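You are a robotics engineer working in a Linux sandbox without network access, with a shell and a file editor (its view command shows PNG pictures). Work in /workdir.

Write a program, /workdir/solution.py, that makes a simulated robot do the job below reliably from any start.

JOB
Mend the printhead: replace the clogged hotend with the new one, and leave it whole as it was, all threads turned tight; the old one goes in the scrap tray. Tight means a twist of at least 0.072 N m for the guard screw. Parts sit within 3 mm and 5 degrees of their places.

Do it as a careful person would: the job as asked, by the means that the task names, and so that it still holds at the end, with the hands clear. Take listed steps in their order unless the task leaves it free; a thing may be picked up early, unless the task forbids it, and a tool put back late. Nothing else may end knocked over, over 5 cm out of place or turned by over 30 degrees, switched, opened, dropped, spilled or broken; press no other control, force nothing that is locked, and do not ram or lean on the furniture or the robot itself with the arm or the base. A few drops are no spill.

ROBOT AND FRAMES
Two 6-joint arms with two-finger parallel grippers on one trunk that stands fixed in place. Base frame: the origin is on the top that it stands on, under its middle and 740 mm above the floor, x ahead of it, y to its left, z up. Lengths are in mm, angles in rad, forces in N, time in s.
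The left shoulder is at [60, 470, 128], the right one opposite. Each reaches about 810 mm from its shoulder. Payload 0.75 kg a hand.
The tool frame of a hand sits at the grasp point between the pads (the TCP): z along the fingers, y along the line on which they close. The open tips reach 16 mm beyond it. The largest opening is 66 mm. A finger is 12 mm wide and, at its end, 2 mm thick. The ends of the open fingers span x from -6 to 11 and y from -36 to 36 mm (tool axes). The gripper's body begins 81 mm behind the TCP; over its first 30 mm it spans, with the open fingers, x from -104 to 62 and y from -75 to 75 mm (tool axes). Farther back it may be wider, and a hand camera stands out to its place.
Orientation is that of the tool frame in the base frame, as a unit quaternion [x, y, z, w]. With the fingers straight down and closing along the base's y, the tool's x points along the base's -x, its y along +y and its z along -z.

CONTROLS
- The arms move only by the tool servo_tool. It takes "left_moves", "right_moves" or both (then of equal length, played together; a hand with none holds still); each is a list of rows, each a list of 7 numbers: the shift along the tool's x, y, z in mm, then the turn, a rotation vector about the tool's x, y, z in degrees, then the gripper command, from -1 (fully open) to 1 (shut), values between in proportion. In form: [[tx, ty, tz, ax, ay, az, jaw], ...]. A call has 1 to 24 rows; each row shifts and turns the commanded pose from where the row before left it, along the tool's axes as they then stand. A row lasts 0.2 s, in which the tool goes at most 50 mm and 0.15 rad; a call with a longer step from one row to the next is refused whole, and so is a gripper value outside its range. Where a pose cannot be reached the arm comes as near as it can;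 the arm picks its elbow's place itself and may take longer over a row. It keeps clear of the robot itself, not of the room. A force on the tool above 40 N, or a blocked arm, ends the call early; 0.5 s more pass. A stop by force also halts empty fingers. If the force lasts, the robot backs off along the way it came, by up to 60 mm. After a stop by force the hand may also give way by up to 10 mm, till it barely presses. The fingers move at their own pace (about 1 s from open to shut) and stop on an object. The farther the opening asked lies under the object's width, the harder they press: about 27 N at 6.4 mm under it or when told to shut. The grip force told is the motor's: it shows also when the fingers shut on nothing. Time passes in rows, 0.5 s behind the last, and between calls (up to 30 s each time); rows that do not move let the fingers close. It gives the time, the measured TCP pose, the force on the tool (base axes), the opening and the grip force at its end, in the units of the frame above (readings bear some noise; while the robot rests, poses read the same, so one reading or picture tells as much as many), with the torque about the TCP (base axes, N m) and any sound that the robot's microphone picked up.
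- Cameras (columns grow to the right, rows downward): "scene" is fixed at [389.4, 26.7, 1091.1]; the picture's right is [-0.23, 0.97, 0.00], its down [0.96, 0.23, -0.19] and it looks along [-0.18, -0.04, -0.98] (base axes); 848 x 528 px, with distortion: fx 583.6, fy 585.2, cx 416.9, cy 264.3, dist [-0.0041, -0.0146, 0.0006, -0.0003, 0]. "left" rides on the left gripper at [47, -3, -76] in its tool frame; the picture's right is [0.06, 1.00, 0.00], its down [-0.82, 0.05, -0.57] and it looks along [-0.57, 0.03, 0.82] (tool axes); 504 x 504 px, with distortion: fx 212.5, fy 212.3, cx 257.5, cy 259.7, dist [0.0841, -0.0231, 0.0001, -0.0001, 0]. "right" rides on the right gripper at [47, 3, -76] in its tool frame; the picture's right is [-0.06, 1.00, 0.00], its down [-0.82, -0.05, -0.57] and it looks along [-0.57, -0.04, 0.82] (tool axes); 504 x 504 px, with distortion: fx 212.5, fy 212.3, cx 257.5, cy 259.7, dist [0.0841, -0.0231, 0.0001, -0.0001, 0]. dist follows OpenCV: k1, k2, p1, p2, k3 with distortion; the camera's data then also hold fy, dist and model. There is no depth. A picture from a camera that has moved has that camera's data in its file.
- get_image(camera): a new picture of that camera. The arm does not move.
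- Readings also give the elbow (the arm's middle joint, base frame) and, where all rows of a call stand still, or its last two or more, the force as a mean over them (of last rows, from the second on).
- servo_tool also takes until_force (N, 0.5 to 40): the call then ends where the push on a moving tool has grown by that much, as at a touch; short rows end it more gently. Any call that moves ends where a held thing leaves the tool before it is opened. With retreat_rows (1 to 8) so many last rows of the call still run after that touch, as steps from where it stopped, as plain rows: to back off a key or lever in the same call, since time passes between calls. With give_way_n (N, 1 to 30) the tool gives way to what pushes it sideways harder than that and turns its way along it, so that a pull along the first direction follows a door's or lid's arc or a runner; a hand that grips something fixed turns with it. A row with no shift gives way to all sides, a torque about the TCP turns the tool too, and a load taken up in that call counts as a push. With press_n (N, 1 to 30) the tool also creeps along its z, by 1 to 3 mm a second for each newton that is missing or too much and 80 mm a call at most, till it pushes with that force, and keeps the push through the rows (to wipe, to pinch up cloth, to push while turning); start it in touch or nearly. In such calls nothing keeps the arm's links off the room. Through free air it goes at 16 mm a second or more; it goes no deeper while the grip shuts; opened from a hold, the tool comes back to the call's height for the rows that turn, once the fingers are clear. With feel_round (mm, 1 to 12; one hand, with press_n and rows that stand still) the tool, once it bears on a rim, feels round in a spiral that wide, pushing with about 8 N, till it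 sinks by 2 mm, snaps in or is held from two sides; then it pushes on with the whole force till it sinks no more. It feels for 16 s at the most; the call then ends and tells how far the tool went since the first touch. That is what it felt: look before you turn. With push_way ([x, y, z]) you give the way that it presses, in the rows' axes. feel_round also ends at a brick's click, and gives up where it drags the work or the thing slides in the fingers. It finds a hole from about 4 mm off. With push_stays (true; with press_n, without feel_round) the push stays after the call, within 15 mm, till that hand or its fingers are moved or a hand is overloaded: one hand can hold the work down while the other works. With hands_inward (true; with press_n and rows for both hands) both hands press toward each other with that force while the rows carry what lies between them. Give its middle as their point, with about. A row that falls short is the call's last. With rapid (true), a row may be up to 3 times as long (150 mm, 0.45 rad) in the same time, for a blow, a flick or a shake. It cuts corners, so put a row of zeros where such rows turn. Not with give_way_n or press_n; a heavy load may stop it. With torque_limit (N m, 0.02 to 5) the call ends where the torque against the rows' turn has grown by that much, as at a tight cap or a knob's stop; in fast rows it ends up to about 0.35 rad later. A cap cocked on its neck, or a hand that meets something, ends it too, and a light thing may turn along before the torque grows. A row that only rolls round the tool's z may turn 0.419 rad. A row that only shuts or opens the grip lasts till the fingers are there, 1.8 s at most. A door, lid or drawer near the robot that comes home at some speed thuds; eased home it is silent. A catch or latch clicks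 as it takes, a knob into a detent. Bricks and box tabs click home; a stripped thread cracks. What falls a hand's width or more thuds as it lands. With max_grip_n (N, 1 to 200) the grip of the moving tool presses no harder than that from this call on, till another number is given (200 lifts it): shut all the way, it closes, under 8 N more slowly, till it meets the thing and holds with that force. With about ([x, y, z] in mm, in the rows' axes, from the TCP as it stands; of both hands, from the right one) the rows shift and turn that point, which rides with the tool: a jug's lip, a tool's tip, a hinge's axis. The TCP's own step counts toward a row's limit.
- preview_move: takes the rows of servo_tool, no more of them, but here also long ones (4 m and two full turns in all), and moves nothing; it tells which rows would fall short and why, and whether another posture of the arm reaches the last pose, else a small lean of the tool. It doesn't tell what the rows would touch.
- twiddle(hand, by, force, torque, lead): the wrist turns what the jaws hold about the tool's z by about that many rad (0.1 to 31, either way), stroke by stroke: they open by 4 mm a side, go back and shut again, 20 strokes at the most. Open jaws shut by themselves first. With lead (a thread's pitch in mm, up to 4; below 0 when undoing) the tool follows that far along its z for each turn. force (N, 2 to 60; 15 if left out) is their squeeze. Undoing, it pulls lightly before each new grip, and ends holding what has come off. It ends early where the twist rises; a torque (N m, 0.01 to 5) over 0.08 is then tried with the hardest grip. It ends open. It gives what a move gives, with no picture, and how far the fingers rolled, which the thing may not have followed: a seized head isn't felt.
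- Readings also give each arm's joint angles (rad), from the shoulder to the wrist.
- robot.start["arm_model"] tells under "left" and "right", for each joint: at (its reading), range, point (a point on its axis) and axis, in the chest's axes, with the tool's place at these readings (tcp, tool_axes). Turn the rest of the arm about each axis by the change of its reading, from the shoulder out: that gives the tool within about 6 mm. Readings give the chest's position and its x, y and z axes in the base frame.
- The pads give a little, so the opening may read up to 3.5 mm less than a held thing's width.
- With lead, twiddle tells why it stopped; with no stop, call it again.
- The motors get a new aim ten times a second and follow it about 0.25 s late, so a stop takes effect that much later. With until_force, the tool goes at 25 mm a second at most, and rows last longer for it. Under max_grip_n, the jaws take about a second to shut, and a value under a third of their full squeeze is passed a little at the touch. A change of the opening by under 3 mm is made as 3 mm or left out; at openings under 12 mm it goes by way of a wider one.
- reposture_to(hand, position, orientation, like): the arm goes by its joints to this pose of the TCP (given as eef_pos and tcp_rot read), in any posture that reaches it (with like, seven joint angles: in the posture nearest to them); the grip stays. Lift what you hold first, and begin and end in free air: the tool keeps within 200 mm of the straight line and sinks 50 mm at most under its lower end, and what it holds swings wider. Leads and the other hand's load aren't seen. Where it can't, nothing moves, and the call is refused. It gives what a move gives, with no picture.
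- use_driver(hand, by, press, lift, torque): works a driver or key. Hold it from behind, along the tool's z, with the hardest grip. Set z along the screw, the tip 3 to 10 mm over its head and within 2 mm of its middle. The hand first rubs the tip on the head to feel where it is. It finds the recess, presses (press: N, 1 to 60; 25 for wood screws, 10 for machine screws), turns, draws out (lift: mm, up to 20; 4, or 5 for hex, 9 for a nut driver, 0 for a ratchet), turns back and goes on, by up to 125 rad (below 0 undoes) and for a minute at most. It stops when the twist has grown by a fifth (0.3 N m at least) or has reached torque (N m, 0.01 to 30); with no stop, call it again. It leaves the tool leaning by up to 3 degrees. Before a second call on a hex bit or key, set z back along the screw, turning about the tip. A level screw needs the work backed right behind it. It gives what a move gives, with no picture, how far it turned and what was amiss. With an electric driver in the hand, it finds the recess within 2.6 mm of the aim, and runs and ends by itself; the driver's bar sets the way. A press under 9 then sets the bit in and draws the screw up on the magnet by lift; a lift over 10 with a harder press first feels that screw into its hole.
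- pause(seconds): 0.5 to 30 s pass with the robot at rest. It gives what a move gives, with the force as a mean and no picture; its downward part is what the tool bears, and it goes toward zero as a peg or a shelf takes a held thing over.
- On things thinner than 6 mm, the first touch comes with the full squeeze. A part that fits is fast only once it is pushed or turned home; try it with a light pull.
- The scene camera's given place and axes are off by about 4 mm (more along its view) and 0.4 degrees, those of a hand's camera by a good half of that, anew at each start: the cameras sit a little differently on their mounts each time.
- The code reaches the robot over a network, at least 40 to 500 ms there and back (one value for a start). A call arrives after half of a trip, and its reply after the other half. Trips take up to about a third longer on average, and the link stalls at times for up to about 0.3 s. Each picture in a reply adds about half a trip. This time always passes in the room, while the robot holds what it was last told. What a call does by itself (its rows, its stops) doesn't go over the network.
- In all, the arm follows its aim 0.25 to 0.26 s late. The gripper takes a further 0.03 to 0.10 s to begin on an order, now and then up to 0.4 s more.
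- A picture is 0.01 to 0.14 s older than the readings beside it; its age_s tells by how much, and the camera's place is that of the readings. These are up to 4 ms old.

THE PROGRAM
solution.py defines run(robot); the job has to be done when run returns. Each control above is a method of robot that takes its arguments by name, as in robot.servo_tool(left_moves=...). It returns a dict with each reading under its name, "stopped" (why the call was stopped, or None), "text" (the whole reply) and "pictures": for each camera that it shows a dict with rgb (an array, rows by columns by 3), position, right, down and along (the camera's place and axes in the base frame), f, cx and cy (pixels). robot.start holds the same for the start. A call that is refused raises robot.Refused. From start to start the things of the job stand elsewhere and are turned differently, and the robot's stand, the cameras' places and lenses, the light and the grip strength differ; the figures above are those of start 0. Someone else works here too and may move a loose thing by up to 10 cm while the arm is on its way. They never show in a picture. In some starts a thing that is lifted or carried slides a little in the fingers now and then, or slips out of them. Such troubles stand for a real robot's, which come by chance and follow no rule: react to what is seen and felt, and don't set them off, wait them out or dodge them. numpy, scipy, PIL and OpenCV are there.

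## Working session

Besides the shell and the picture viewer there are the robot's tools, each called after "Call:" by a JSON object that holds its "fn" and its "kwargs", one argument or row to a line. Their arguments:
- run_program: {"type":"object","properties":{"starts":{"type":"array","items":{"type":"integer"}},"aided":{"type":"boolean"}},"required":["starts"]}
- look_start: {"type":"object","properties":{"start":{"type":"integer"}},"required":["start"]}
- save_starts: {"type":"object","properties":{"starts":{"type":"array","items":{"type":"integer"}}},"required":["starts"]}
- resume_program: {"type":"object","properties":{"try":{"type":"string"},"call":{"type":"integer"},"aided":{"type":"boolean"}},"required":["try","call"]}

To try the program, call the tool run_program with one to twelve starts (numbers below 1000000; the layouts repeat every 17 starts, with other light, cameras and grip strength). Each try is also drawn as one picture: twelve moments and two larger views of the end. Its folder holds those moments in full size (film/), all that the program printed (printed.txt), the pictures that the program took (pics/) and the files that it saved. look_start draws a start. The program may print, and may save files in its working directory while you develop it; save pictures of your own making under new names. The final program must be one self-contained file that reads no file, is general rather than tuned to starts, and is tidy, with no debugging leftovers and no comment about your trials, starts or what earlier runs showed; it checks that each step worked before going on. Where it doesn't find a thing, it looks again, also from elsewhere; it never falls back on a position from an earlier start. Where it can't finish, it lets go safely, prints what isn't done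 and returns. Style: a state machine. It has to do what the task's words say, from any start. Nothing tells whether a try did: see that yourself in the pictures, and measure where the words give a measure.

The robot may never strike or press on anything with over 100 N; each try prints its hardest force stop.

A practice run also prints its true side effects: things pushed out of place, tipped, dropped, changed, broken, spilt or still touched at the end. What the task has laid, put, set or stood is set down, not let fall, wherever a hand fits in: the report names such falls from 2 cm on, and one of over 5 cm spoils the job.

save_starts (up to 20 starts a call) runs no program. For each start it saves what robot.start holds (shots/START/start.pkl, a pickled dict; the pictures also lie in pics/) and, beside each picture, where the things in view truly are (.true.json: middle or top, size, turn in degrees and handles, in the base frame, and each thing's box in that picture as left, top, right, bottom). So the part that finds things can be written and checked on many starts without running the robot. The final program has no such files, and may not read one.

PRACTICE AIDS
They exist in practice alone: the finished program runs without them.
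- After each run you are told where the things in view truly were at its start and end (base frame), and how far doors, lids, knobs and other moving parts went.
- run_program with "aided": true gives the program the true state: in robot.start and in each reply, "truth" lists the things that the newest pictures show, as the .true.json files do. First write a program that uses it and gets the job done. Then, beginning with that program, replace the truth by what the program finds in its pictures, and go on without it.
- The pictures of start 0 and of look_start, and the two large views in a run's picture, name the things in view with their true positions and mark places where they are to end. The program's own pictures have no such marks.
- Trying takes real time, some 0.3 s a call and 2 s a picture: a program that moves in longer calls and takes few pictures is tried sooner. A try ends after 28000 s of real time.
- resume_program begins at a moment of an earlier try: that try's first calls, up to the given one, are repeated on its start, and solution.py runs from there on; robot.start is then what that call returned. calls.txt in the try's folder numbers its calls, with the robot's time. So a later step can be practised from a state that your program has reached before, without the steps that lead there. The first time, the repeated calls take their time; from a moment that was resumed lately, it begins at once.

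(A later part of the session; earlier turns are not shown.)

View /tmp/a.png

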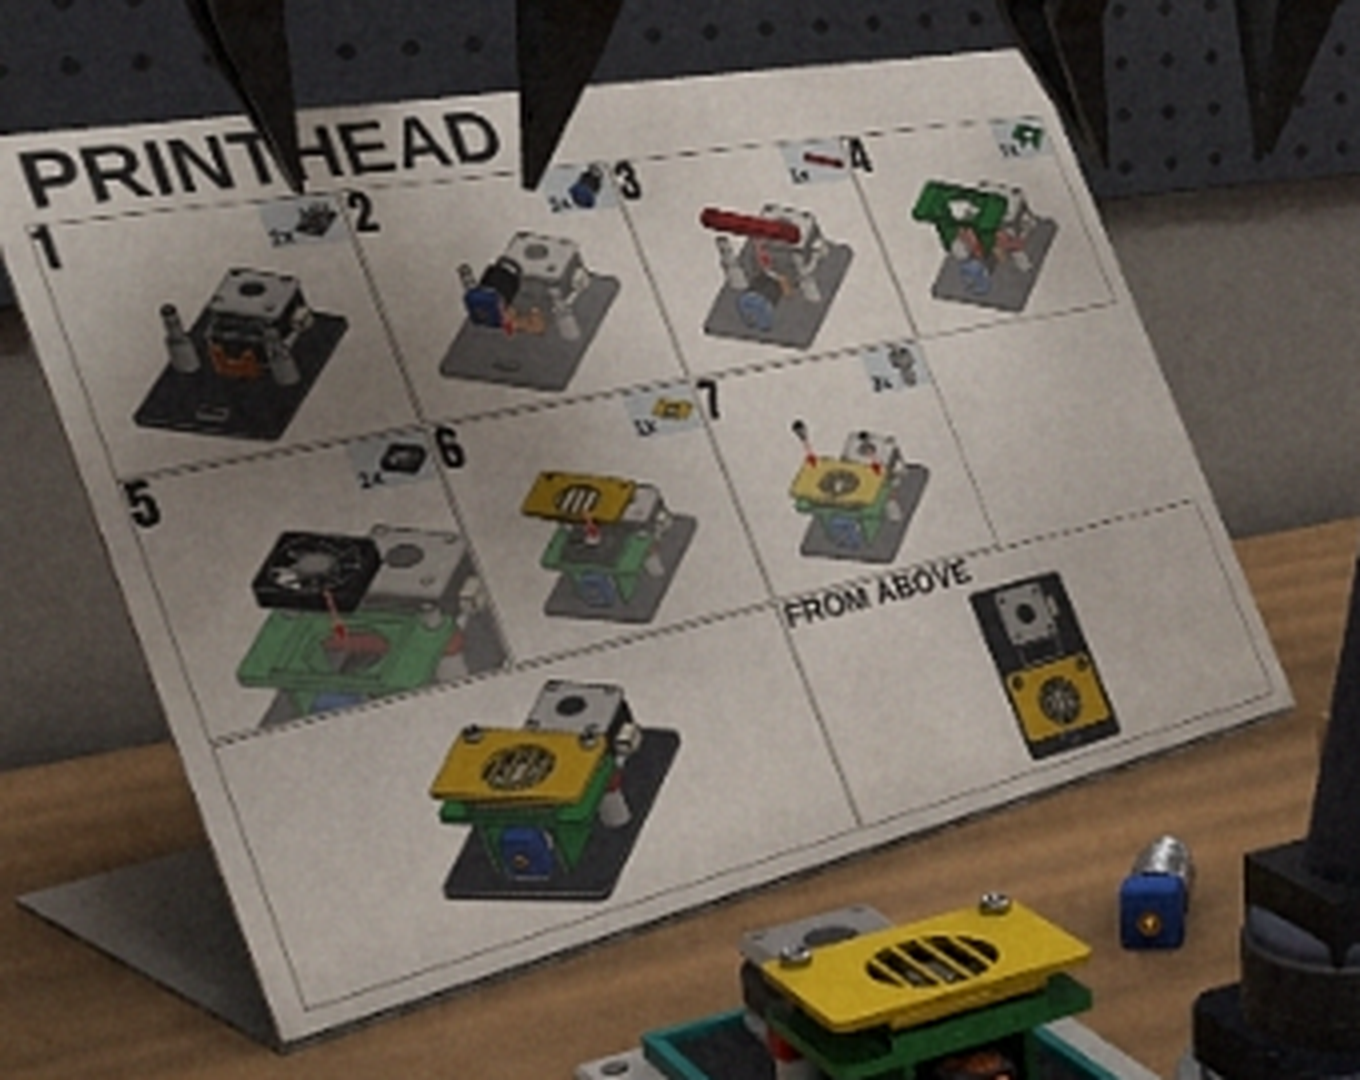

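View /tmp/b.png

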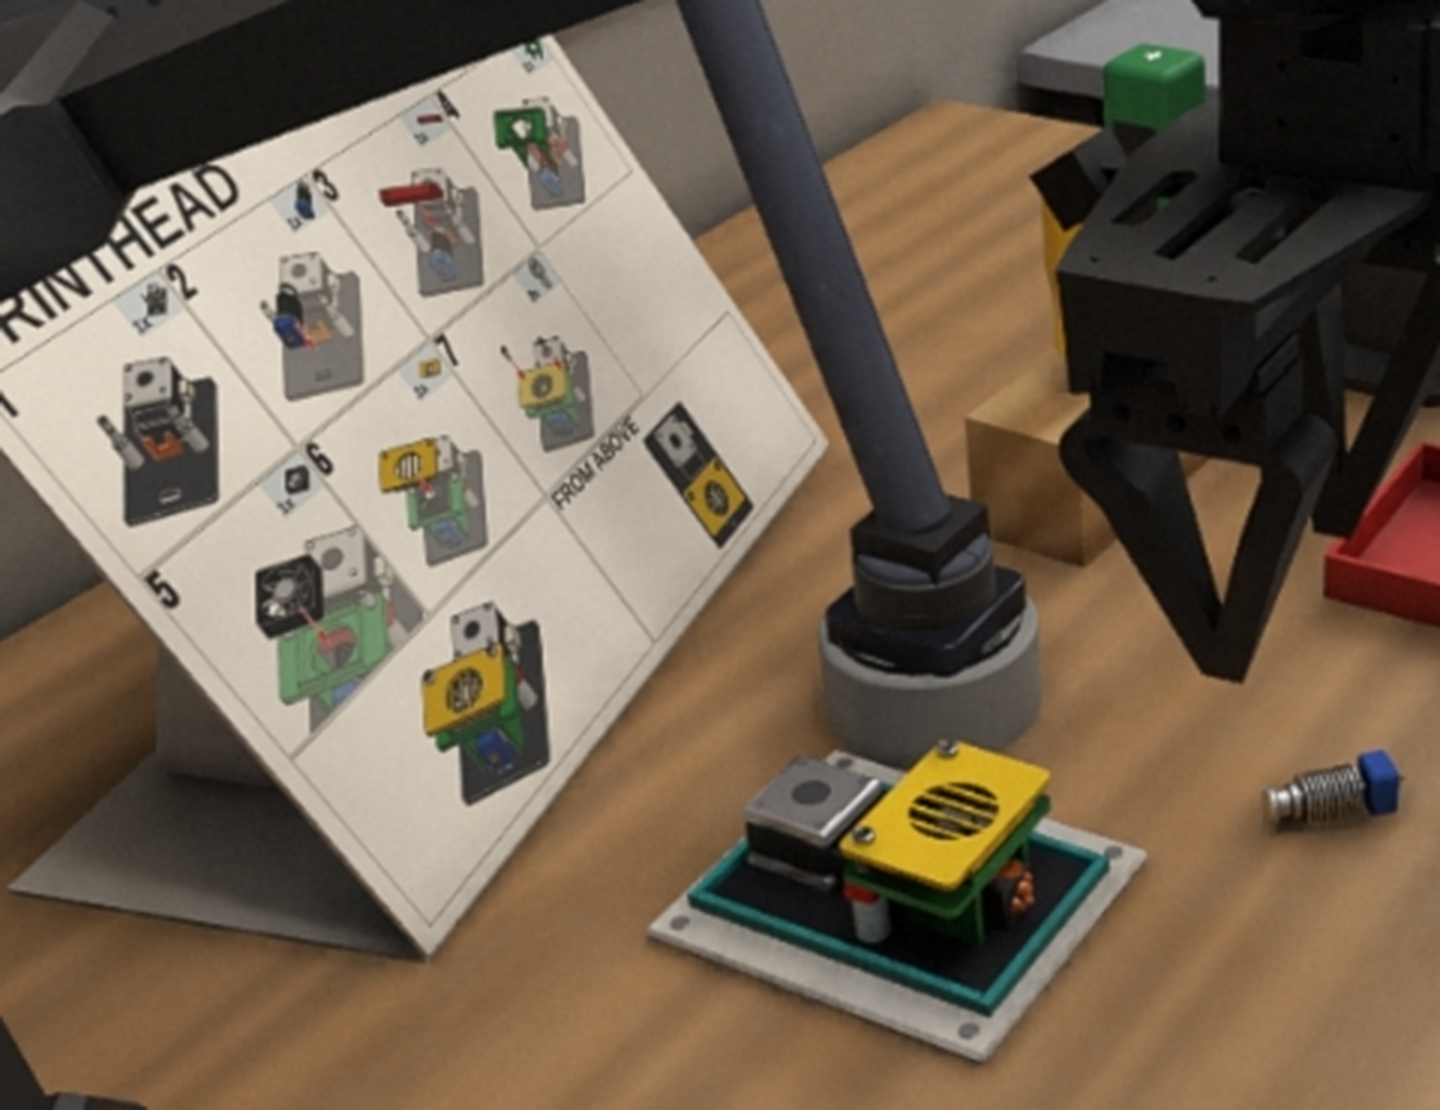

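```bash
mkdir -p /workdir/dev; cd /workdir; cat > dev/base0.py <<'E'
import numpy as np, pickle, os, time
from scipy.spatial.transform import Rotation as Rot
def down(yaw):
    """fingers down, tool x at azimuth yaw (deg)"""
    a=np.radians(yaw); x=np.array([np.cos(a),np.sin(a),0]); z=np.array([0,0,-1.]); return np.column_stack([x,np.cross(z,x),z])
def rv(v): return Rot.from_rotvec(np.radians(v)).as_matrix()
LOG=[]
class Arm:
    def __init__(s,robot,side):
        s.r=robot; s.side=side; s.last=robot.start; s.jaw=-1
        s.cp,s.cR=s.pose()
    def pose(s):
        return np.array(s.last[s.side+'_eef_pos']),Rot.from_quat(s.last[s.side+'_tcp_rot']).as_matrix()
    def note(s,tag,r):
        s.last=r
        LOG.append((tag,s.side,s.cp.copy(),s.cR.copy(),r))
        p,R=s.pose()
        print(tag,'t',r['clock'],'cmd',s.cp.round(1),'err',(p-s.cp).round(1),'rot',np.degrees(Rot.from_matrix(R@s.cR.T).as_rotvec()).round(2),'F',r[s.side+'_contact_force'],'T',r[s.side+'_ft_torque'],'op',r[s.side+'_opening'],r[s.side+'_gripper_force'],r['stopped'],list(r['pictures']))
    def go(s,p,R=None,step=30,still=2,tag='go',**kw):
        p=np.array(p,float); R=s.cR if R is None else R
        w=Rot.from_matrix(s.cR.T@R).as_rotvec()
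        n=int(max(1,np.ceil(np.linalg.norm(p-s.cp)/step),np.ceil(np.linalg.norm(w)/0.12)))
        d=(p-s.cp)/n; rows=[]; cur=s.cR
        for i in range(n):
            rows.append([*map(float,cur.T@d),*map(float,np.degrees(w/n)),s.jaw]); cur=cur@Rot.from_rotvec(w/n).as_matrix()
        rows+=[[0,0,0,0,0,0,s.jaw]]*still
        s.cp,s.cR=p,R
        for i in range(0,len(rows),24):
            r=s.r.servo_tool(**{s.side+'_moves':rows[i:i+24]},**kw)
            if r['stopped']: break
        s.note(tag,r); return r
    def pic(s,cam=None):
        r=s.r.get_image(camera=cam or s.side); s.note('pic',r); return r
def save():
    pickle.dump(LOG,open('log.pkl','wb'))
def thing(r,name):
    return [t for t in r['truth'] if t['name']==name and 'centre' in t]
E
cat > dev/e1.py <<'E'
def run(robot):
    print(os.getcwd(), os.listdir('.'), [m for m in dir(robot) if not m.startswith('_')])
    print(robot.start['truth'])
    L=Arm(robot,'left')
    c=np.array([162,70,0.])
    r=L.go([300,120,255]); print(r['text']); print(r.keys())
    r=L.pic(); print(r['text']); print(r.keys())
    try:
        L.go([200,150,220],down(180))
        L.go(c+[10,0,160],down(180)); L.pic()
        L.go(c+[10,0,100],down(180)); L.pic()
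        for d in (1,1,1,1,1,-1,-1,-1,-1,-1,-1):
            L.go(L.cp+[d,0,0])
        for d in (1,1,1,1,1,-1,-1,-1,-1,-1,-1):
            L.go(L.cp+[0,d,0])
        for d in (1,1,1,1,1,-1,-1,-1,-1,-1,-1):
            L.go(L.cp+[0,0,d])
        L.go(c+[10,0,100],down(90)); L.pic()
        L.go(c+[10,0,100],down(0)); L.pic()
    finally:
        save()
E
cat dev/base0.py dev/e1.py > solution.py
```

```text
(no output)
```

Call:
{"fn": "run_program", "kwargs": {
  "starts": [2],
  "aided": true
}}

```text
start 2: the program crashed; ended at 2 s after 2 calls; force stops 0; side effects: none; picture: runs/002_start2/film.png
truly, at the start (base frame, mm): new hotend middle [41.0, -123.0, 11.0], turned -133.0 degrees; neck clamp middle [181.0, 70.0, 35.0], turned -90.0 degrees; fan duct middle [162.0, 70.0, 29.0], turned -90.0 degrees; small fan middle [159.0, 70.0, 49.0], turned -90.0 degrees; fan guard middle [162.0, 70.0, 53.0], turned -90.0 degrees; guard screw middle [181.0, 40.0, 54.0], turned -90.0 degrees; clogged hotend middle [156.0, 70.0, 23.0], turned -90.0 degrees; scrap tray top [68.0, -275.0, 4.0], turned -90.0 degrees; electric cross screwdriver middle [247.0, -191.0, 159.0], turned -111.0 degrees; cross screwdriver middle [276.0, -113.0, 101.0], turned -111.0 degrees; way bar (green end pushed in: it drives in; red: o middle [252.0, -193.0, 108.0], slid to -5.0 (shut -5.0, open 5.0); leaflet middle [482.0, 96.0, 133.0], turned -84.0 degrees; tool block middle [261.0, -151.0, 35.0], turned -111.0 degrees; printhead carriage middle [188.0, 70.0, 30.0], turned -90.0 degrees; scrap tray middle [68.0, -275.0, 13.0], turned -90.0 degrees
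truly, at the end (base frame, mm): new hotend middle [41.0, -123.0, 11.0], turned -133.0 degrees; neck clamp middle [181.0, 70.0, 35.0], turned -90.0 degrees; fan duct middle [162.0, 70.0, 29.0], turned -90.0 degrees; small fan middle [159.0, 70.0, 49.0], turned -90.0 degrees; fan guard middle [162.0, 70.0, 53.0], turned -90.0 degrees; guard screw middle [181.0, 40.0, 54.0], turned -90.0 degrees; clogged hotend middle [156.0, 70.0, 23.0], turned -90.0 degrees; scrap tray top [68.0, -275.0, 4.0], turned -90.0 degrees; electric cross screwdriver middle [247.0, -191.0, 159.0], turned -111.0 degrees; cross screwdriver middle [276.0, -113.0, 101.0], turned -111.0 degrees; way bar (green end pushed in: it drives in; red: o middle [252.0, -193.0, 108.0], slid to -5.0 (shut -5.0, open 5.0); leaflet middle [482.0, 96.0, 133.0], turned -84.0 degrees; tool block middle [261.0, -151.0, 35.0], turned -111.0 degrees; printhead carriage middle [188.0, 70.0, 30.0], turned -90.0 degrees; scrap tray middle [68.0, -275.0, 13.0], turned -90.0 degrees
truly, parts that move: way bar (green end pushed in: it drives in; red: o slides from -5 (shut) to 5 (open) mm: -5 at the start, -5 to -5 on the way, -5 at the end
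centre': [188.0, 70.0, 30.0], 'size': [84.0, 132.0, 48.0], 'yaw': -90.0, 'tilt': 0, 'foot_top_z': [6.0, 54.0]}, {'name': 'scrap tray', 'centre': [68.0, -275.0, 13.0], 'size': [130.0, 110.0, 26.0], 'yaw': -90.0, 'tilt': 0, 'foot_top_z': [0.0, 26.0]}]
go t 1.4 cmd [300. 120. 255.] err [ 2.2 -0.9 -4.4] rot [ 0.69  0.34 -0.23] F [5.6, -7.0, 3.4] T [-0.12, 0.0, -0.1] op 66.0 0.0 None []
clock: 1.4
left_eef_pos: [302.2, 119.1, 250.6]
left_tcp_rot: [0.005, 1.0, 0.015, -0.01]
left_contact_force: [5.6, -7.0, 3.4]
left_mean force: [7.57, -9.87, 4.81]
left_ft_torque: [-0.12, 0.0, -0.1]
left_opening: 66.0
left_gripper_force: 0.0
left_joint angles: [0.967, 0.271, 0.0, 1.136, 0.0, 1.772, 0.955]
left_elbow: [138.0, 357.0, 401.0]
right_eef_pos: [316.4, -156.4, 275.0]
right_tcp_rot: [-0.004, 1.0, -0.007, -0.008]
right_contact_force: [0.0, -0.2, 0.5]
right_mean force: [0.2, 0.83, 0.65]
right_ft_torque: [-0.14, -0.02, -0.05]
right_opening: 66.0
right_gripper_force: 0.0
right_joint angles: [0.885, 0.194, 0.0, 1.164, 0.003, 1.805, 0.876]
right_elbow: [134.0, -379.9, 411.0]
left joints allow a turn about the tool's z of: [4.014, -2.094]
chest position: [-0.1, 0.0, 127.9]
chest axes: [[1.0, 0.0, 0.0], [0.0, 1.0, 0.0], [0.0, 0.0, 1.0]]
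dict_keys(['stopped', 'text', 'clock', 'left_eef_pos', 'left_tcp_rot', 'left_contact_force', 'left_mean force', 'left_ft_torque', 'left_opening', 'left_gripper_force', 'left_joint angles', 'left_elbow', 'right_eef_pos', 'right_tcp_rot', 'right_contact_force', 'right_mean force', 'right_ft_torque', 'right_opening', 'right_gripper_force', 'right_joint angles', 'right_elbow', "left joints allow a turn about the tool's z of", 'chest position', 'chest axes', 'truth', 'pictures'])
Traceback (most recent call last):
  File "solution.py", line 44, in run
    r=L.pic(); print(r['text']); print(r.keys())
  File "solution.py", line 33, in pic
    r=s.r.get_image(camera=cam or s.side); s.note('pic',r); return r
                                           ~~~~~~^^^^^^^^^
  File "solution.py", line 17, in note
    p,R=s.pose()
        ~~~~~~^^
  File "solution.py", line 13, in pose
    return np.array(s.last[s.side+'_eef_pos']),Rot.from_quat(s.last[s.side+'_tcp_rot']).as_matrix()
                    ~~~~~~^^^^^^^^^^^^^^^^^^^
KeyError: 'left_eef_pos'
```

```bash
cd /workdir; ls -R runs | head -30; cat runs/002_start2/calls.txt; python3 - <<'E'
import re
s=open('dev/base0.py').read()
s=s.replace("        s.last=r\n        LOG","        if s.side+'_eef_pos' in r: s.last=r\n        else:\n            LOG.append((tag,s.side,s.cp.copy(),s.cR.copy(),r)); return\n        LOG")
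open('dev/base0.py','w').write(s)
s=open('dev/e1.py').read()
s=s.replace("    print(robot.start['truth'])\n","").replace("; print(r['text']); print(r.keys())\n    r=L.pic()","\n    r=L.pic()")
open('dev/e1.py','w').write(s)
E
cat dev/base0.py dev/e1.py > solution.py
```

```text
runs:
002_start2

runs/002_start2:
calls.txt
film
film.png
pics
printed.txt
solution.py

runs/002_start2/film:
00_0s.png
01_0s.png
02_0s.png
03_0s.png
04_0s.png
05_0s.png
06_2s.png
07_2s.png
08_2s.png
09_2s.png
10_2s.png
11_2s.png

runs/002_start2/pics:
000_left.json
000_left.png
000_right.json
000_right.png
1 1.4 s servo_tool
2 1.5 s get_image
```

Call:
{"fn": "run_program", "kwargs": {
  "starts": [2],
  "aided": true
}}

```text
start 2: the program ran to its end; ended at 54 s after 44 calls; force stops 0; side effects: none; picture: runs/003_start2/film.png
truly, at the start (base frame, mm): new hotend middle [41.0, -123.0, 11.0], turned -133.0 degrees; neck clamp middle [181.0, 70.0, 35.0], turned -90.0 degrees; fan duct middle [162.0, 70.0, 29.0], turned -90.0 degrees; small fan middle [159.0, 70.0, 49.0], turned -90.0 degrees; fan guard middle [162.0, 70.0, 53.0], turned -90.0 degrees; guard screw middle [181.0, 40.0, 54.0], turned -90.0 degrees; clogged hotend middle [156.0, 70.0, 23.0], turned -90.0 degrees; scrap tray top [68.0, -275.0, 4.0], turned -90.0 degrees; electric cross screwdriver middle [247.0, -191.0, 159.0], turned -111.0 degrees; cross screwdriver middle [276.0, -113.0, 101.0], turned -111.0 degrees; way bar (green end pushed in: it drives in; red: o middle [252.0, -193.0, 108.0], slid to -5.0 (shut -5.0, open 5.0); leaflet middle [482.0, 96.0, 133.0], turned -84.0 degrees; tool block middle [261.0, -151.0, 35.0], turned -111.0 degrees; printhead carriage middle [188.0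, 70.0, 30.0], turned -90.0 degrees; scrap tray middle [68.0, -275.0, 13.0], turned -90.0 degrees
truly, at the end (base frame, mm): new hotend middle [41.0, -123.0, 11.0], turned -133.0 degrees; neck clamp middle [181.0, 70.0, 35.0], turned -90.0 degrees; fan duct middle [162.0, 70.0, 29.0], turned -90.0 degrees; small fan middle [159.0, 70.0, 49.0], turned -90.0 degrees; fan guard middle [162.0, 70.0, 53.0], turned -90.0 degrees; guard screw middle [181.0, 100.0, 54.0], turned -90.0 degrees; guard screw middle [181.0, 40.0, 54.0], turned -90.0 degrees; clogged hotend middle [156.0, 70.0, 23.0], turned -90.0 degrees; scrap tray top [68.0, -275.0, 4.0], turned -90.0 degrees; printhead carriage middle [188.0, 70.0, 30.0], turned -90.0 degrees; electric cross screwdriver middle [247.0, -191.0, 159.0], turned -111.0 degrees; cross screwdriver middle [276.0, -113.0, 101.0], turned -111.0 degrees; way bar (green end pushed in: it drives in; red: o middle [252.0, -193.0, 108.0], slid to -5.0 (shut -5.0, open 5.0); screw block middle [48.0, 240.0, 7.0], turned -90.0 degrees; tool block middle [261.0, -151.0, 35.0], turned -111.0 degrees; leaflet middle [482.0, 96.0, 133.0], turned -84.0 degrees
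truly, parts that move: way bar (green end pushed in: it drives in; red: o slides from -5 (shut) to 5 (open) mm: -5 at the start, -5 to -5 on the way, -5 at the end; electric cross screwdriver shaft turns from 0 (shut) to 360 (open) degrees: -0 at the start, -0 to -0 on the way, -0 at the end
8, -0.05] op 66.0 0.0 None []
go t 28.3 cmd [171.  73. 100.] err [ 1.   1.7 -3.5] rot [ 0.57 -0.23 -0.34] F [0.1, -0.5, -2.5] T [-0.14, 0.01, -0.03] op 66.0 0.0 None []
go t 29.4 cmd [171.  72. 100.] err [ 1.   2.6 -3.3] rot [ 0.57 -0.23 -0.34] F [0.2, 1.7, -1.4] T [0.02, 0.05, -0.04] op 66.0 0.1 None []
go t 30.6 cmd [171.  71. 100.] err [ 1.3  3.2 -3. ] rot [ 0.46 -0.23 -0.34] F [-1.1, 5.8, -2.2] T [-0.15, -0.01, -0.09] op 66.0 0.1 None []
go t 31.8 cmd [171.  70. 100.] err [ 1.3  3.6 -2.1] rot [ 0.46 -0.23 -0.23] F [-1.4, 6.3, -2.8] T [-0.06, 0.05, -0.14] op 66.0 0.0 None []
go t 33.0 cmd [171.  69. 100.] err [ 1.7  3.1 -0.3] rot [ 0.23 -0.34 -0.34] F [-2.2, 6.9, -1.1] T [-0.1, 0.04, -0.08] op 66.0 0.1 None []
go t 34.2 cmd [171.  69. 101.] err [ 1.6  3.2 -1.2] rot [ 0.23 -0.34 -0.34] F [-0.8, 6.0, -2.1] T [-0.12, 0.01, -0.12] op 66.0 0.1 None []
go t 35.4 cmd [171.  69. 102.] err [ 1.6  2.5 -0.9] rot [ 0.23 -0.34 -0.34] F [-0.2, 6.2, -1.9] T [-0.11, 0.01, -0.09] op 66.0 0.0 None []
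go t 36.6 cmd [171.  69. 103.] err [ 1.5  2.8 -1.7] rot [ 0.34 -0.34 -0.34] F [-1.2, 7.0, -2.6] T [-0.1, 0.02, -0.11] op 66.0 0.0 None []
go t 37.8 cmd [171.  69. 104.] err [ 1.5  3.2 -2.6] rot [ 0.46 -0.23 -0.34] F [-0.7, 5.6, -2.6] T [-0.06, 0.05, -0.09] op 66.0 0.1 None []
go t 38.9 cmd [171.  69. 105.] err [ 1.4  2.5 -2.6] rot [ 0.34 -0.23 -0.34] F [-0.6, 6.5, -3.2] T [-0.11, 0.01, -0.12] op 66.0 0.0 None []
go t 40.3 cmd [171.  69. 104.] err [ 1.4  2.1 -1.5] rot [ 0.34 -0.34 -0.34] F [-0.2, 4.0, -0.2] T [0.07, 0.06, -0.07] op 66.0 0.1 None []
go t 41.5 cmd [171.  69. 103.] err [ 1.4  2.  -0.4] rot [ 0.34 -0.34 -0.34] F [-0.2, 3.0, -1.5] T [0.09, 0.08, -0.11] op 66.0 0.0 None []
go t 42.7 cmd [171.  69. 102.] err [2.  1.  0.4] rot [-0.   -0.34 -0.34] F [1.0, -0.2, 1.0] T [0.09, 0.06, -0.11] op 66.0 0.0 None []
go t 43.9 cmd [171.  69. 101.] err [2.1 0.5 1.3] rot [-0.23 -0.34 -0.34] F [0.6, -0.8, 1.4] T [0.06, 0.07, -0.1] op 66.0 0.1 None []
go t 45.0 cmd [171.  69. 100.] err [ 1.9 -0.1  2.4] rot [-0.34 -0.34 -0.34] F [0.6, 1.3, 2.6] T [0.12, 0.0, -0.09] op 66.0 0.1 None []
go t 46.2 cmd [171.  69.  99.] err [1.8 0.  3.3] rot [-0.34 -0.34 -0.34] F [0.2, 0.9, 2.5] T [0.05, 0.09, -0.08] op 66.0 0.0 None []
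go t 50.0 cmd [172.  70. 100.] err [0.9 0.3 1.3] rot [-0.08 -0.41  0.16] F [-0.3, -1.1, 0.1] T [-0.11, -0.04, 0.13] op 66.0 0.1 None []
go t 53.9 cmd [172.  70. 100.] err [ 1.4 -0.4  1. ] rot [-0.23 -0.57  0.23] F [1.4, -4.6, 1.8] T [0.07, 0.04, 0.15] op 66.0 0.1 None []
```

```bash
cd /workdir; ls runs/003_start2 runs/003_start2/pics; head -c 5500 runs/003_start2/printed.txt | cut -c1-150; python3 -c "
from PIL import Image
import glob
f=sorted(glob.glob('runs/003_start2/pics/*left.png'))[2:]
W=Image.new('RGB',(1512,1512))
for i,x in enumerate(f[:4]): W.paste(Image.open(x).resize((756,756),Image.LANCZOS),((i%2)*756,(i//2)*756))
W.save('/tmp/a.png')"
```

```text
runs/003_start2:
calls.txt
film
film.png
log.pkl
pics
printed.txt
solution.py

runs/003_start2/pics:
000_left.json
000_left.png
000_right.json
000_right.png
000_scene.json
000_scene.png
002_left.json
002_left.png
006_left.json
006_left.png
008_left.json
008_left.png
050_left.json
050_left.png
053_left.json
053_left.png
/workdir/runs/003_start2 ['.link', 'solution.py', 'printed.txt', 'pics'] ['Refused', 'start']
go t 1.4 cmd [300. 120. 255.] err [ 2.3 -1.3 -4.4] rot [ 0.69  0.34 -0.35] F [7.9, -10.5, 6.2] T [0.01, 0.09, -0.1] op 66.0 0.0 None []
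taken
dict_keys(['stopped', 'text', 'taken', 'truth', 'pictures'])
go t 3.3 cmd [200. 150. 220.] err [ 1.  -0.4 -1.9] rot [ 0.23 -0.   -0.46] F [4.2, -8.5, 3.1] T [0.06, 0.1, -0.1] op 66.0 0.0 None []
go t 5.1 cmd [172.  70. 160.] err [0.7 4.  0.8] rot [ 0.23 -0.23 -0.34] F [-1.7, 9.1, -2.9] T [0.07, 0.15, -0.08] op 66.0 0.0 None []
go t 6.6 cmd [172.  70. 100.] err [ 2.1 -0.6  5.5] rot [-0.57 -0.46 -0.34] F [1.4, -0.8, 3.5] T [0.07, 0.11, -0.12] op 66.0 0.0 None []
go t 7.9 cmd [173.  70. 100.] err [ 1.  -0.8  4.2] rot [-0.34 -0.34 -0.34] F [-0.1, 1.8, 1.8] T [0.08, 0.08, -0.1] op 66.0 0.1 None []
go t 9.1 cmd [174.  70. 100.] err [ 0.1 -0.8  4. ] rot [-0.46 -0.34 -0.34] F [-0.4, 0.3, 2.6] T [0.1, 0.09, -0.01] op 66.0 0.0 None []
go t 10.3 cmd [175.  70. 100.] err [-0.9 -0.8  3.8] rot [-0.34 -0.34 -0.34] F [-0.6, 0.3, 3.5] T [0.05, 0.11, 0.04] op 66.0 0.0 None []
go t 11.5 cmd [176.  70. 100.] err [-1.2 -0.6  3.7] rot [-0.34 -0.34 -0.23] F [-1.5, 0.1, 2.6] T [0.05, 0.09, 0.12] op 66.0 0.1 None []
go t 12.8 cmd [177.  70. 100.] err [-0.5  0.   2.2] rot [-0.23 -0.34  0.  ] F [-2.4, 4.4, -0.3] T [-0.1, 0.02, 0.11] op 66.0 0.1 None []
go t 14.0 cmd [176.  70. 100.] err [0.5 0.  2.2] rot [-0.23 -0.34  0.  ] F [-0.4, 4.0, 0.2] T [-0.04, 0.04, 0.08] op 66.0 0.0 None []
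go t 15.2 cmd [175.  70. 100.] err [1.5 0.  2.1] rot [-0.23 -0.34  0.  ] F [-0.7, 2.3, 0.2] T [-0.07, 0.05, 0.04] op 66.0 0.0 None []
go t 16.4 cmd [174.  70. 100.] err [2.5 0.1 2. ] rot [-0.23 -0.34  0.  ] F [1.5, -2.3, 1.5] T [0.04, 0.07, -0.03] op 66.0 0.0 None []
go t 17.6 cmd [173.  70. 100.] err [3.  0.  1.9] rot [-0.23 -0.34 -0.11] F [1.5, -2.2, 1.4] T [0.05, 0.06, -0.06] op 66.0 0.1 None []
go t 18.8 cmd [172.  70. 100.] err [ 3.2 -0.2  1.9] rot [-0.23 -0.34 -0.23] F [1.0, -2.2, 2.2] T [0.05, 0.09, -0.15] op 66.0 0.0 None []
go t 20.0 cmd [171.  70. 100.] err [ 2.7 -0.4  1.7] rot [-0.23 -0.34 -0.23] F [0.1, -2.7, 1.8] T [0.04, 0.1, -0.11] op 66.0 0.1 None []
go t 21.1 cmd [171.  71. 100.] err [ 2.2 -0.8  0.7] rot [-0.11 -0.34 -0.34] F [2.1, -4.0, 1.8] T [0.05, 0.05, -0.12] op 66.0 0.1 None []
go t 22.3 cmd [171.  72. 100.] err [ 2.1 -0.6 -0.6] rot [ 0.11 -0.34 -0.34] F [2.2, -6.9, 1.4] T [0.05, 0.07, -0.02] op 66.0 0.0 None []
go t 23.5 cmd [171.  73. 100.] err [ 1.6 -1.  -2. ] rot [ 0.23 -0.34 -0.34] F [3.0, -7.7, 0.6] T [0.08, 0.08, -0.05] op 66.0 0.1 None []
go t 24.7 cmd [171.  74. 100.] err [ 1.2 -0.7 -3.1] rot [ 0.34 -0.23 -0.34] F [2.9, -8.9, 0.1] T [0.08, 0.1, -0.07] op 66.0 0.1 None []
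go t 25.9 cmd [171.  75. 100.] err [ 1.1 -0.6 -3.7] rot [ 0.46 -0.23 -0.34] F [3.6, -10.4, -0.9] T [0.05, 0.1, -0.02] op 66.0 0.0 None []
go t 27.1 cmd [171.  74. 100.] err [ 1.1  0.3 -3.6] rot [ 0.46 -0.23 -0.34] F [2.1, -6.1, -1.0] T [0.05, 0.08, -0.05] op 66.0 0.0 None []
go t 28.3 cmd [171.  73. 100.] err [ 1.   1.7 -3.5] rot [ 0.57 -0.23 -0.34] F [0.1, -0.5, -2.5] T [-0.14, 0.01, -0.03] op 66.0 0.0 None []
go t 29.4 cmd [171.  72. 100.] err [ 1.   2.6 -3.3] rot [ 0.57 -0.23 -0.34] F [0.2, 1.7, -1.4] T [0.02, 0.05, -0.04] op 66.0 0.1 None []
go t 30.6 cmd [171.  71. 100.] err [ 1.3  3.2 -3. ] rot [ 0.46 -0.23 -0.34] F [-1.1, 5.8, -2.2] T [-0.15, -0.01, -0.09] op 66.0 0.1 None []
go t 31.8 cmd [171.  70. 100.] err [ 1.3  3.6 -2.1] rot [ 0.46 -0.23 -0.23] F [-1.4, 6.3, -2.8] T [-0.06, 0.05, -0.14] op 66.0 0.0 None []
go t 33.0 cmd [171.  69. 100.] err [ 1.7  3.1 -0.3] rot [ 0.23 -0.34 -0.34] F [-2.2, 6.9, -1.1] T [-0.1, 0.04, -0.08] op 66.0 0.1 None []
go t 34.2 cmd [171.  69. 101.] err [ 1.6  3.2 -1.2] rot [ 0.23 -0.34 -0.34] F [-0.8, 6.0, -2.1] T [-0.12, 0.01, -0.12] op 66.0 0.1 None []
go t 35.4 cmd [171.  69. 102.] err [ 1.6  2.5 -0.9] rot [ 0.23 -0.34 -0.34] F [-0.2, 6.2, -1.9] T [-0.11, 0.01, -0.09] op 66.0 0.0 None []
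go t 36.6 cmd [171.  69. 103.] err [ 1.5  2.8 -1.7] rot [ 0.34 -0.34 -0.34] F [-1.2, 7.0, -2.6] T [-0.1, 0.02, -0.11] op 66.0 0.0 None []
go t 37.8 cmd [171.  69. 104.] err [ 1.5  3.2 -2.6] rot [ 0.46 -0.23 -0.34] F [-0.7, 5.6, -2.6] T [-0.06, 0.05, -0.09] op 66.0 0.1 None []
go t 38.9 cmd [171.  69. 105.] err [ 1.4  2.5 -2.6] rot [ 0.34 -0.23 -0.34] F [-0.6, 6.5, -3.2] T [-0.11, 0.01, -0.12] op 66.0 0.0 None []
go t 40.3 cmd [171.  69. 104.] err [ 1.4  2.1 -1.5] rot [ 0.34 -0.34 -0.34] F [-0.2, 4.0, -0.2] T [0.07, 0.06, -0.07] op 66.0 0.1 None []
go t 41.5 cmd [171.  69. 103.] err [ 1.4  2.  -0.4] rot [ 0.34 -0.34 -0.34] F [-0.2, 3.0, -1.5] T [0.09, 0.08, -0.11] op 66.0 0.0 None []
go t 42.7 cmd [171.  69. 102.] err [2.  1.  0.4] rot [-0.   -0.34 -0.34] F [1.0, -0.2, 1.0] T [0.09, 0.06, -0.11] op 66.0 0.0 None []
go t 43.9 cmd [171.  69. 101.] err [2.1 0.5 1.3] rot [-0.23 -0.34 -0.34] F [0.6, -0.8, 1.4] T [0.06, 0.07, -0.1] op 66.0 0.1 None []
go t 45.0 cmd [171.  69. 100.] err [ 1.9 -0.1  2.4] rot [-0.34 -0.34 -0.34] F [0.6, 1.3, 2.6] T [0.12, 0.0, -0.09] op 66.0 0.1 None []
go t 46.2 cmd [171.  69.  99.] err [1.8 0.  3.3] rot [-0.34 -0.34 -0.34] F [0.2, 0.9, 2.5] T [0.05, 0.09, -0.08] op 66.0 0.0 None []
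go t 50.0 cmd [172.  70. 100.] err [0.9 0.3 1.3] rot [-0.08 -0.41  0.16] F [-0.3, -1.1, 0.1] T [-0.11, -0.04, 0.13] op 66.0 0.1 None []
go t 53.9 cmd [172.  70. 100.] err [ 1.4 -0.4  1. ] rot [-0.23 -0.57  0.23] F [1.4, -4.6, 1.8] T [0.07, 0.04, 0.15] op 66.0 0.1 None []
```

View /tmp/a.png

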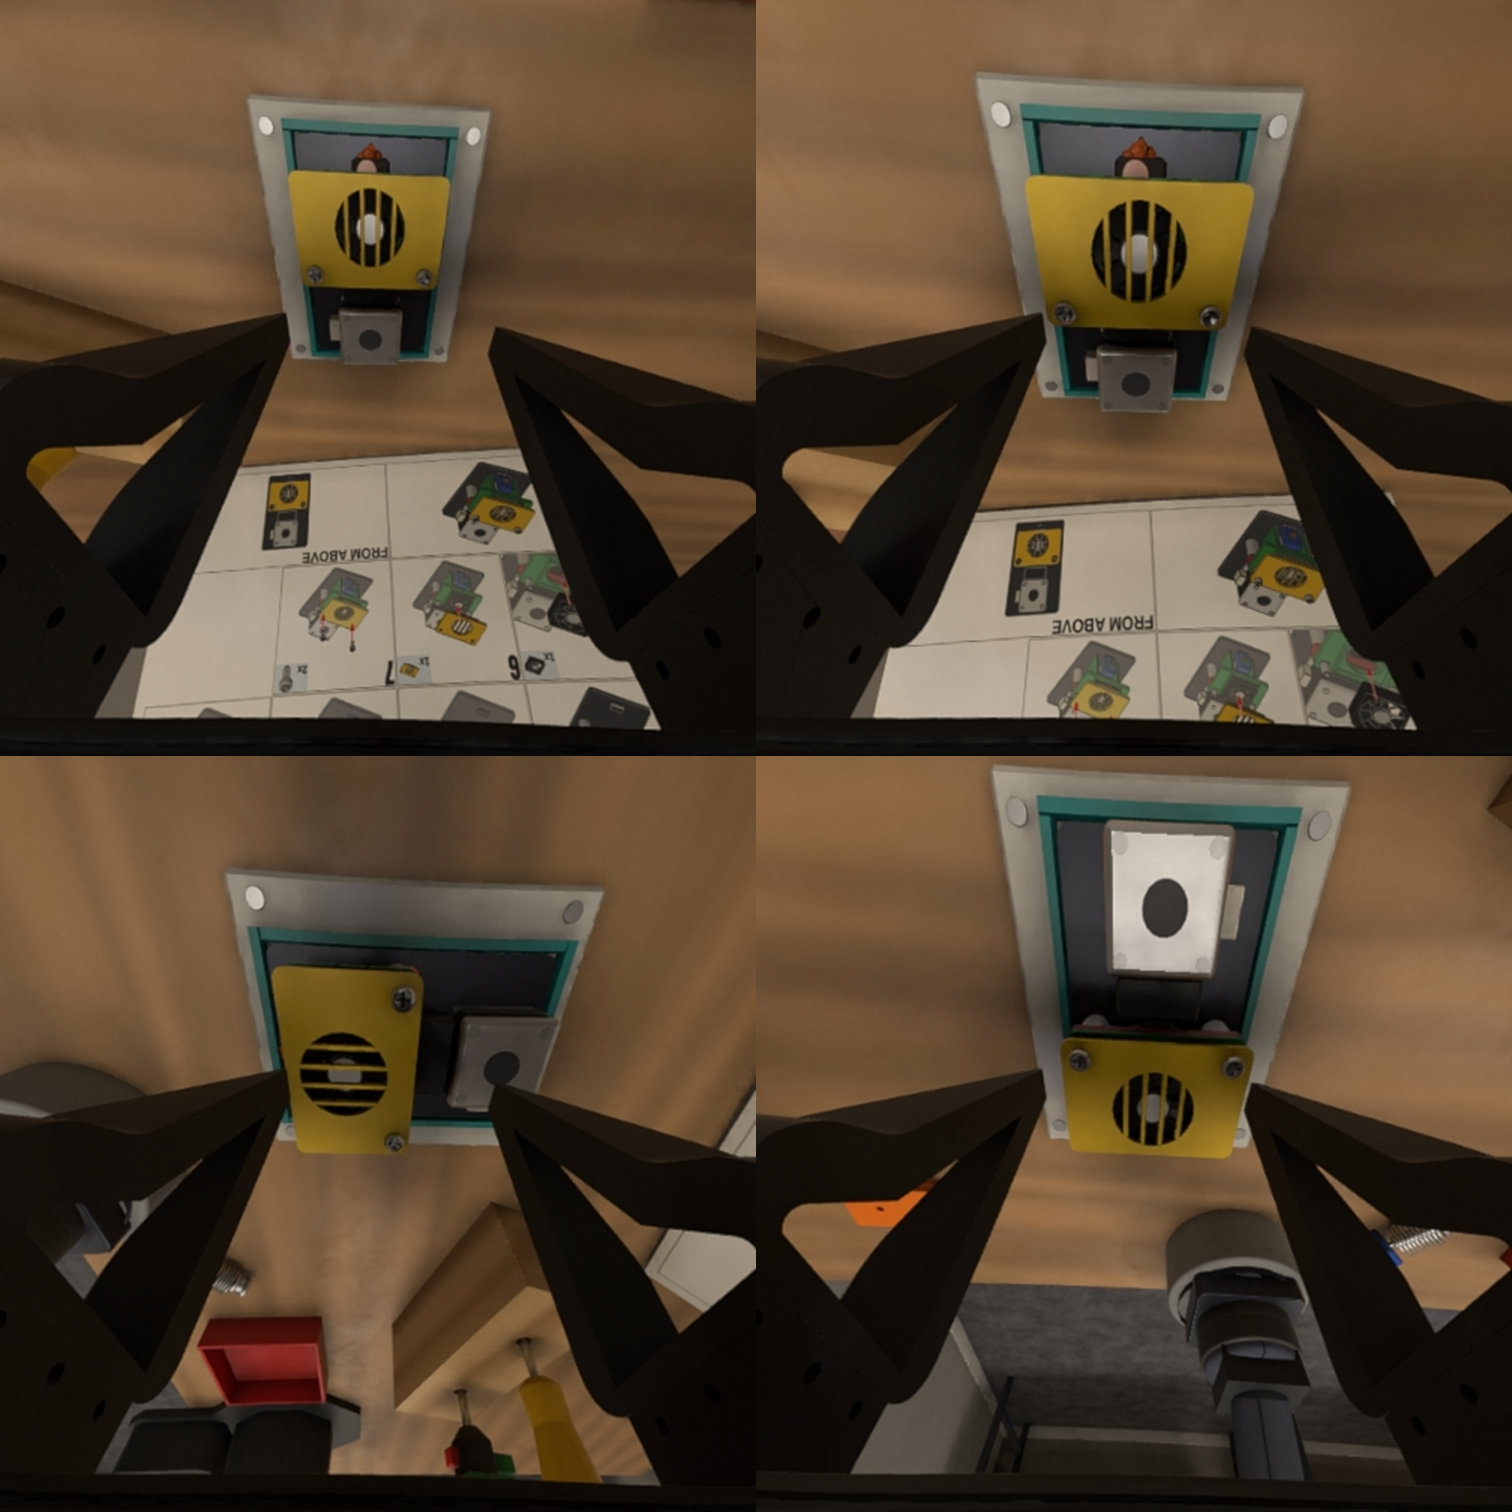

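```bash
cd /workdir; cat > dev/crop.py <<'E'
import sys
from PIL import Image, ImageDraw
import numpy as np
def crop(f,x0,y0,x1,y1,s,gamma=1.0,grid=True):
    im=Image.open(f).convert('RGB') if isinstance(f,str) else Image.fromarray(f)
    im=im.crop((x0,y0,x1,y1)).resize((int((x1-x0)*s),int((y1-y0)*s)),Image.BICUBIC)
    im=Image.fromarray((255*(np.array(im)/255.)**gamma).astype('uint8'))
    if grid:
        d=ImageDraw.Draw(im); st=20 if x1-x0<300 else 50
        for x in range((x0//st+1)*st,x1,st): d.line([((x-x0+.5)*s,0),((x-x0+.5)*s,6)],fill='cyan'); d.text(((x-x0)*s-6,7),str(x),fill='cyan')
        for y in range((y0//st+1)*st,y1,st): d.line([(0,(y-y0+.5)*s),(6,(y-y0+.5)*s)],fill='cyan'); d.text((8,(y-y0)*s-4),str(y),fill='cyan')
    return im
def sheet(ims,cols,out='/tmp/a.png'):
    w=max(i.width for i in ims); h=max(i.height for i in ims)
    W=Image.new('RGB',(w*cols,h*((len(ims)+cols-1)//cols)))
    for k,i in enumerate(ims): W.paste(i,((k%cols)*w,(k//cols)*h))
    W.save(out)
if __name__=='__main__':
    a=sys.argv; crop(a[1],*map(int,a[2:6]),float(a[6]),float(a[7]) if len(a)>7 else 1).save('/tmp/a.png')
E
python3 dev/crop.py runs/003_start2/pics/053_left.png 140 0 410 290 4 0.7
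```

```text
(no output)
```

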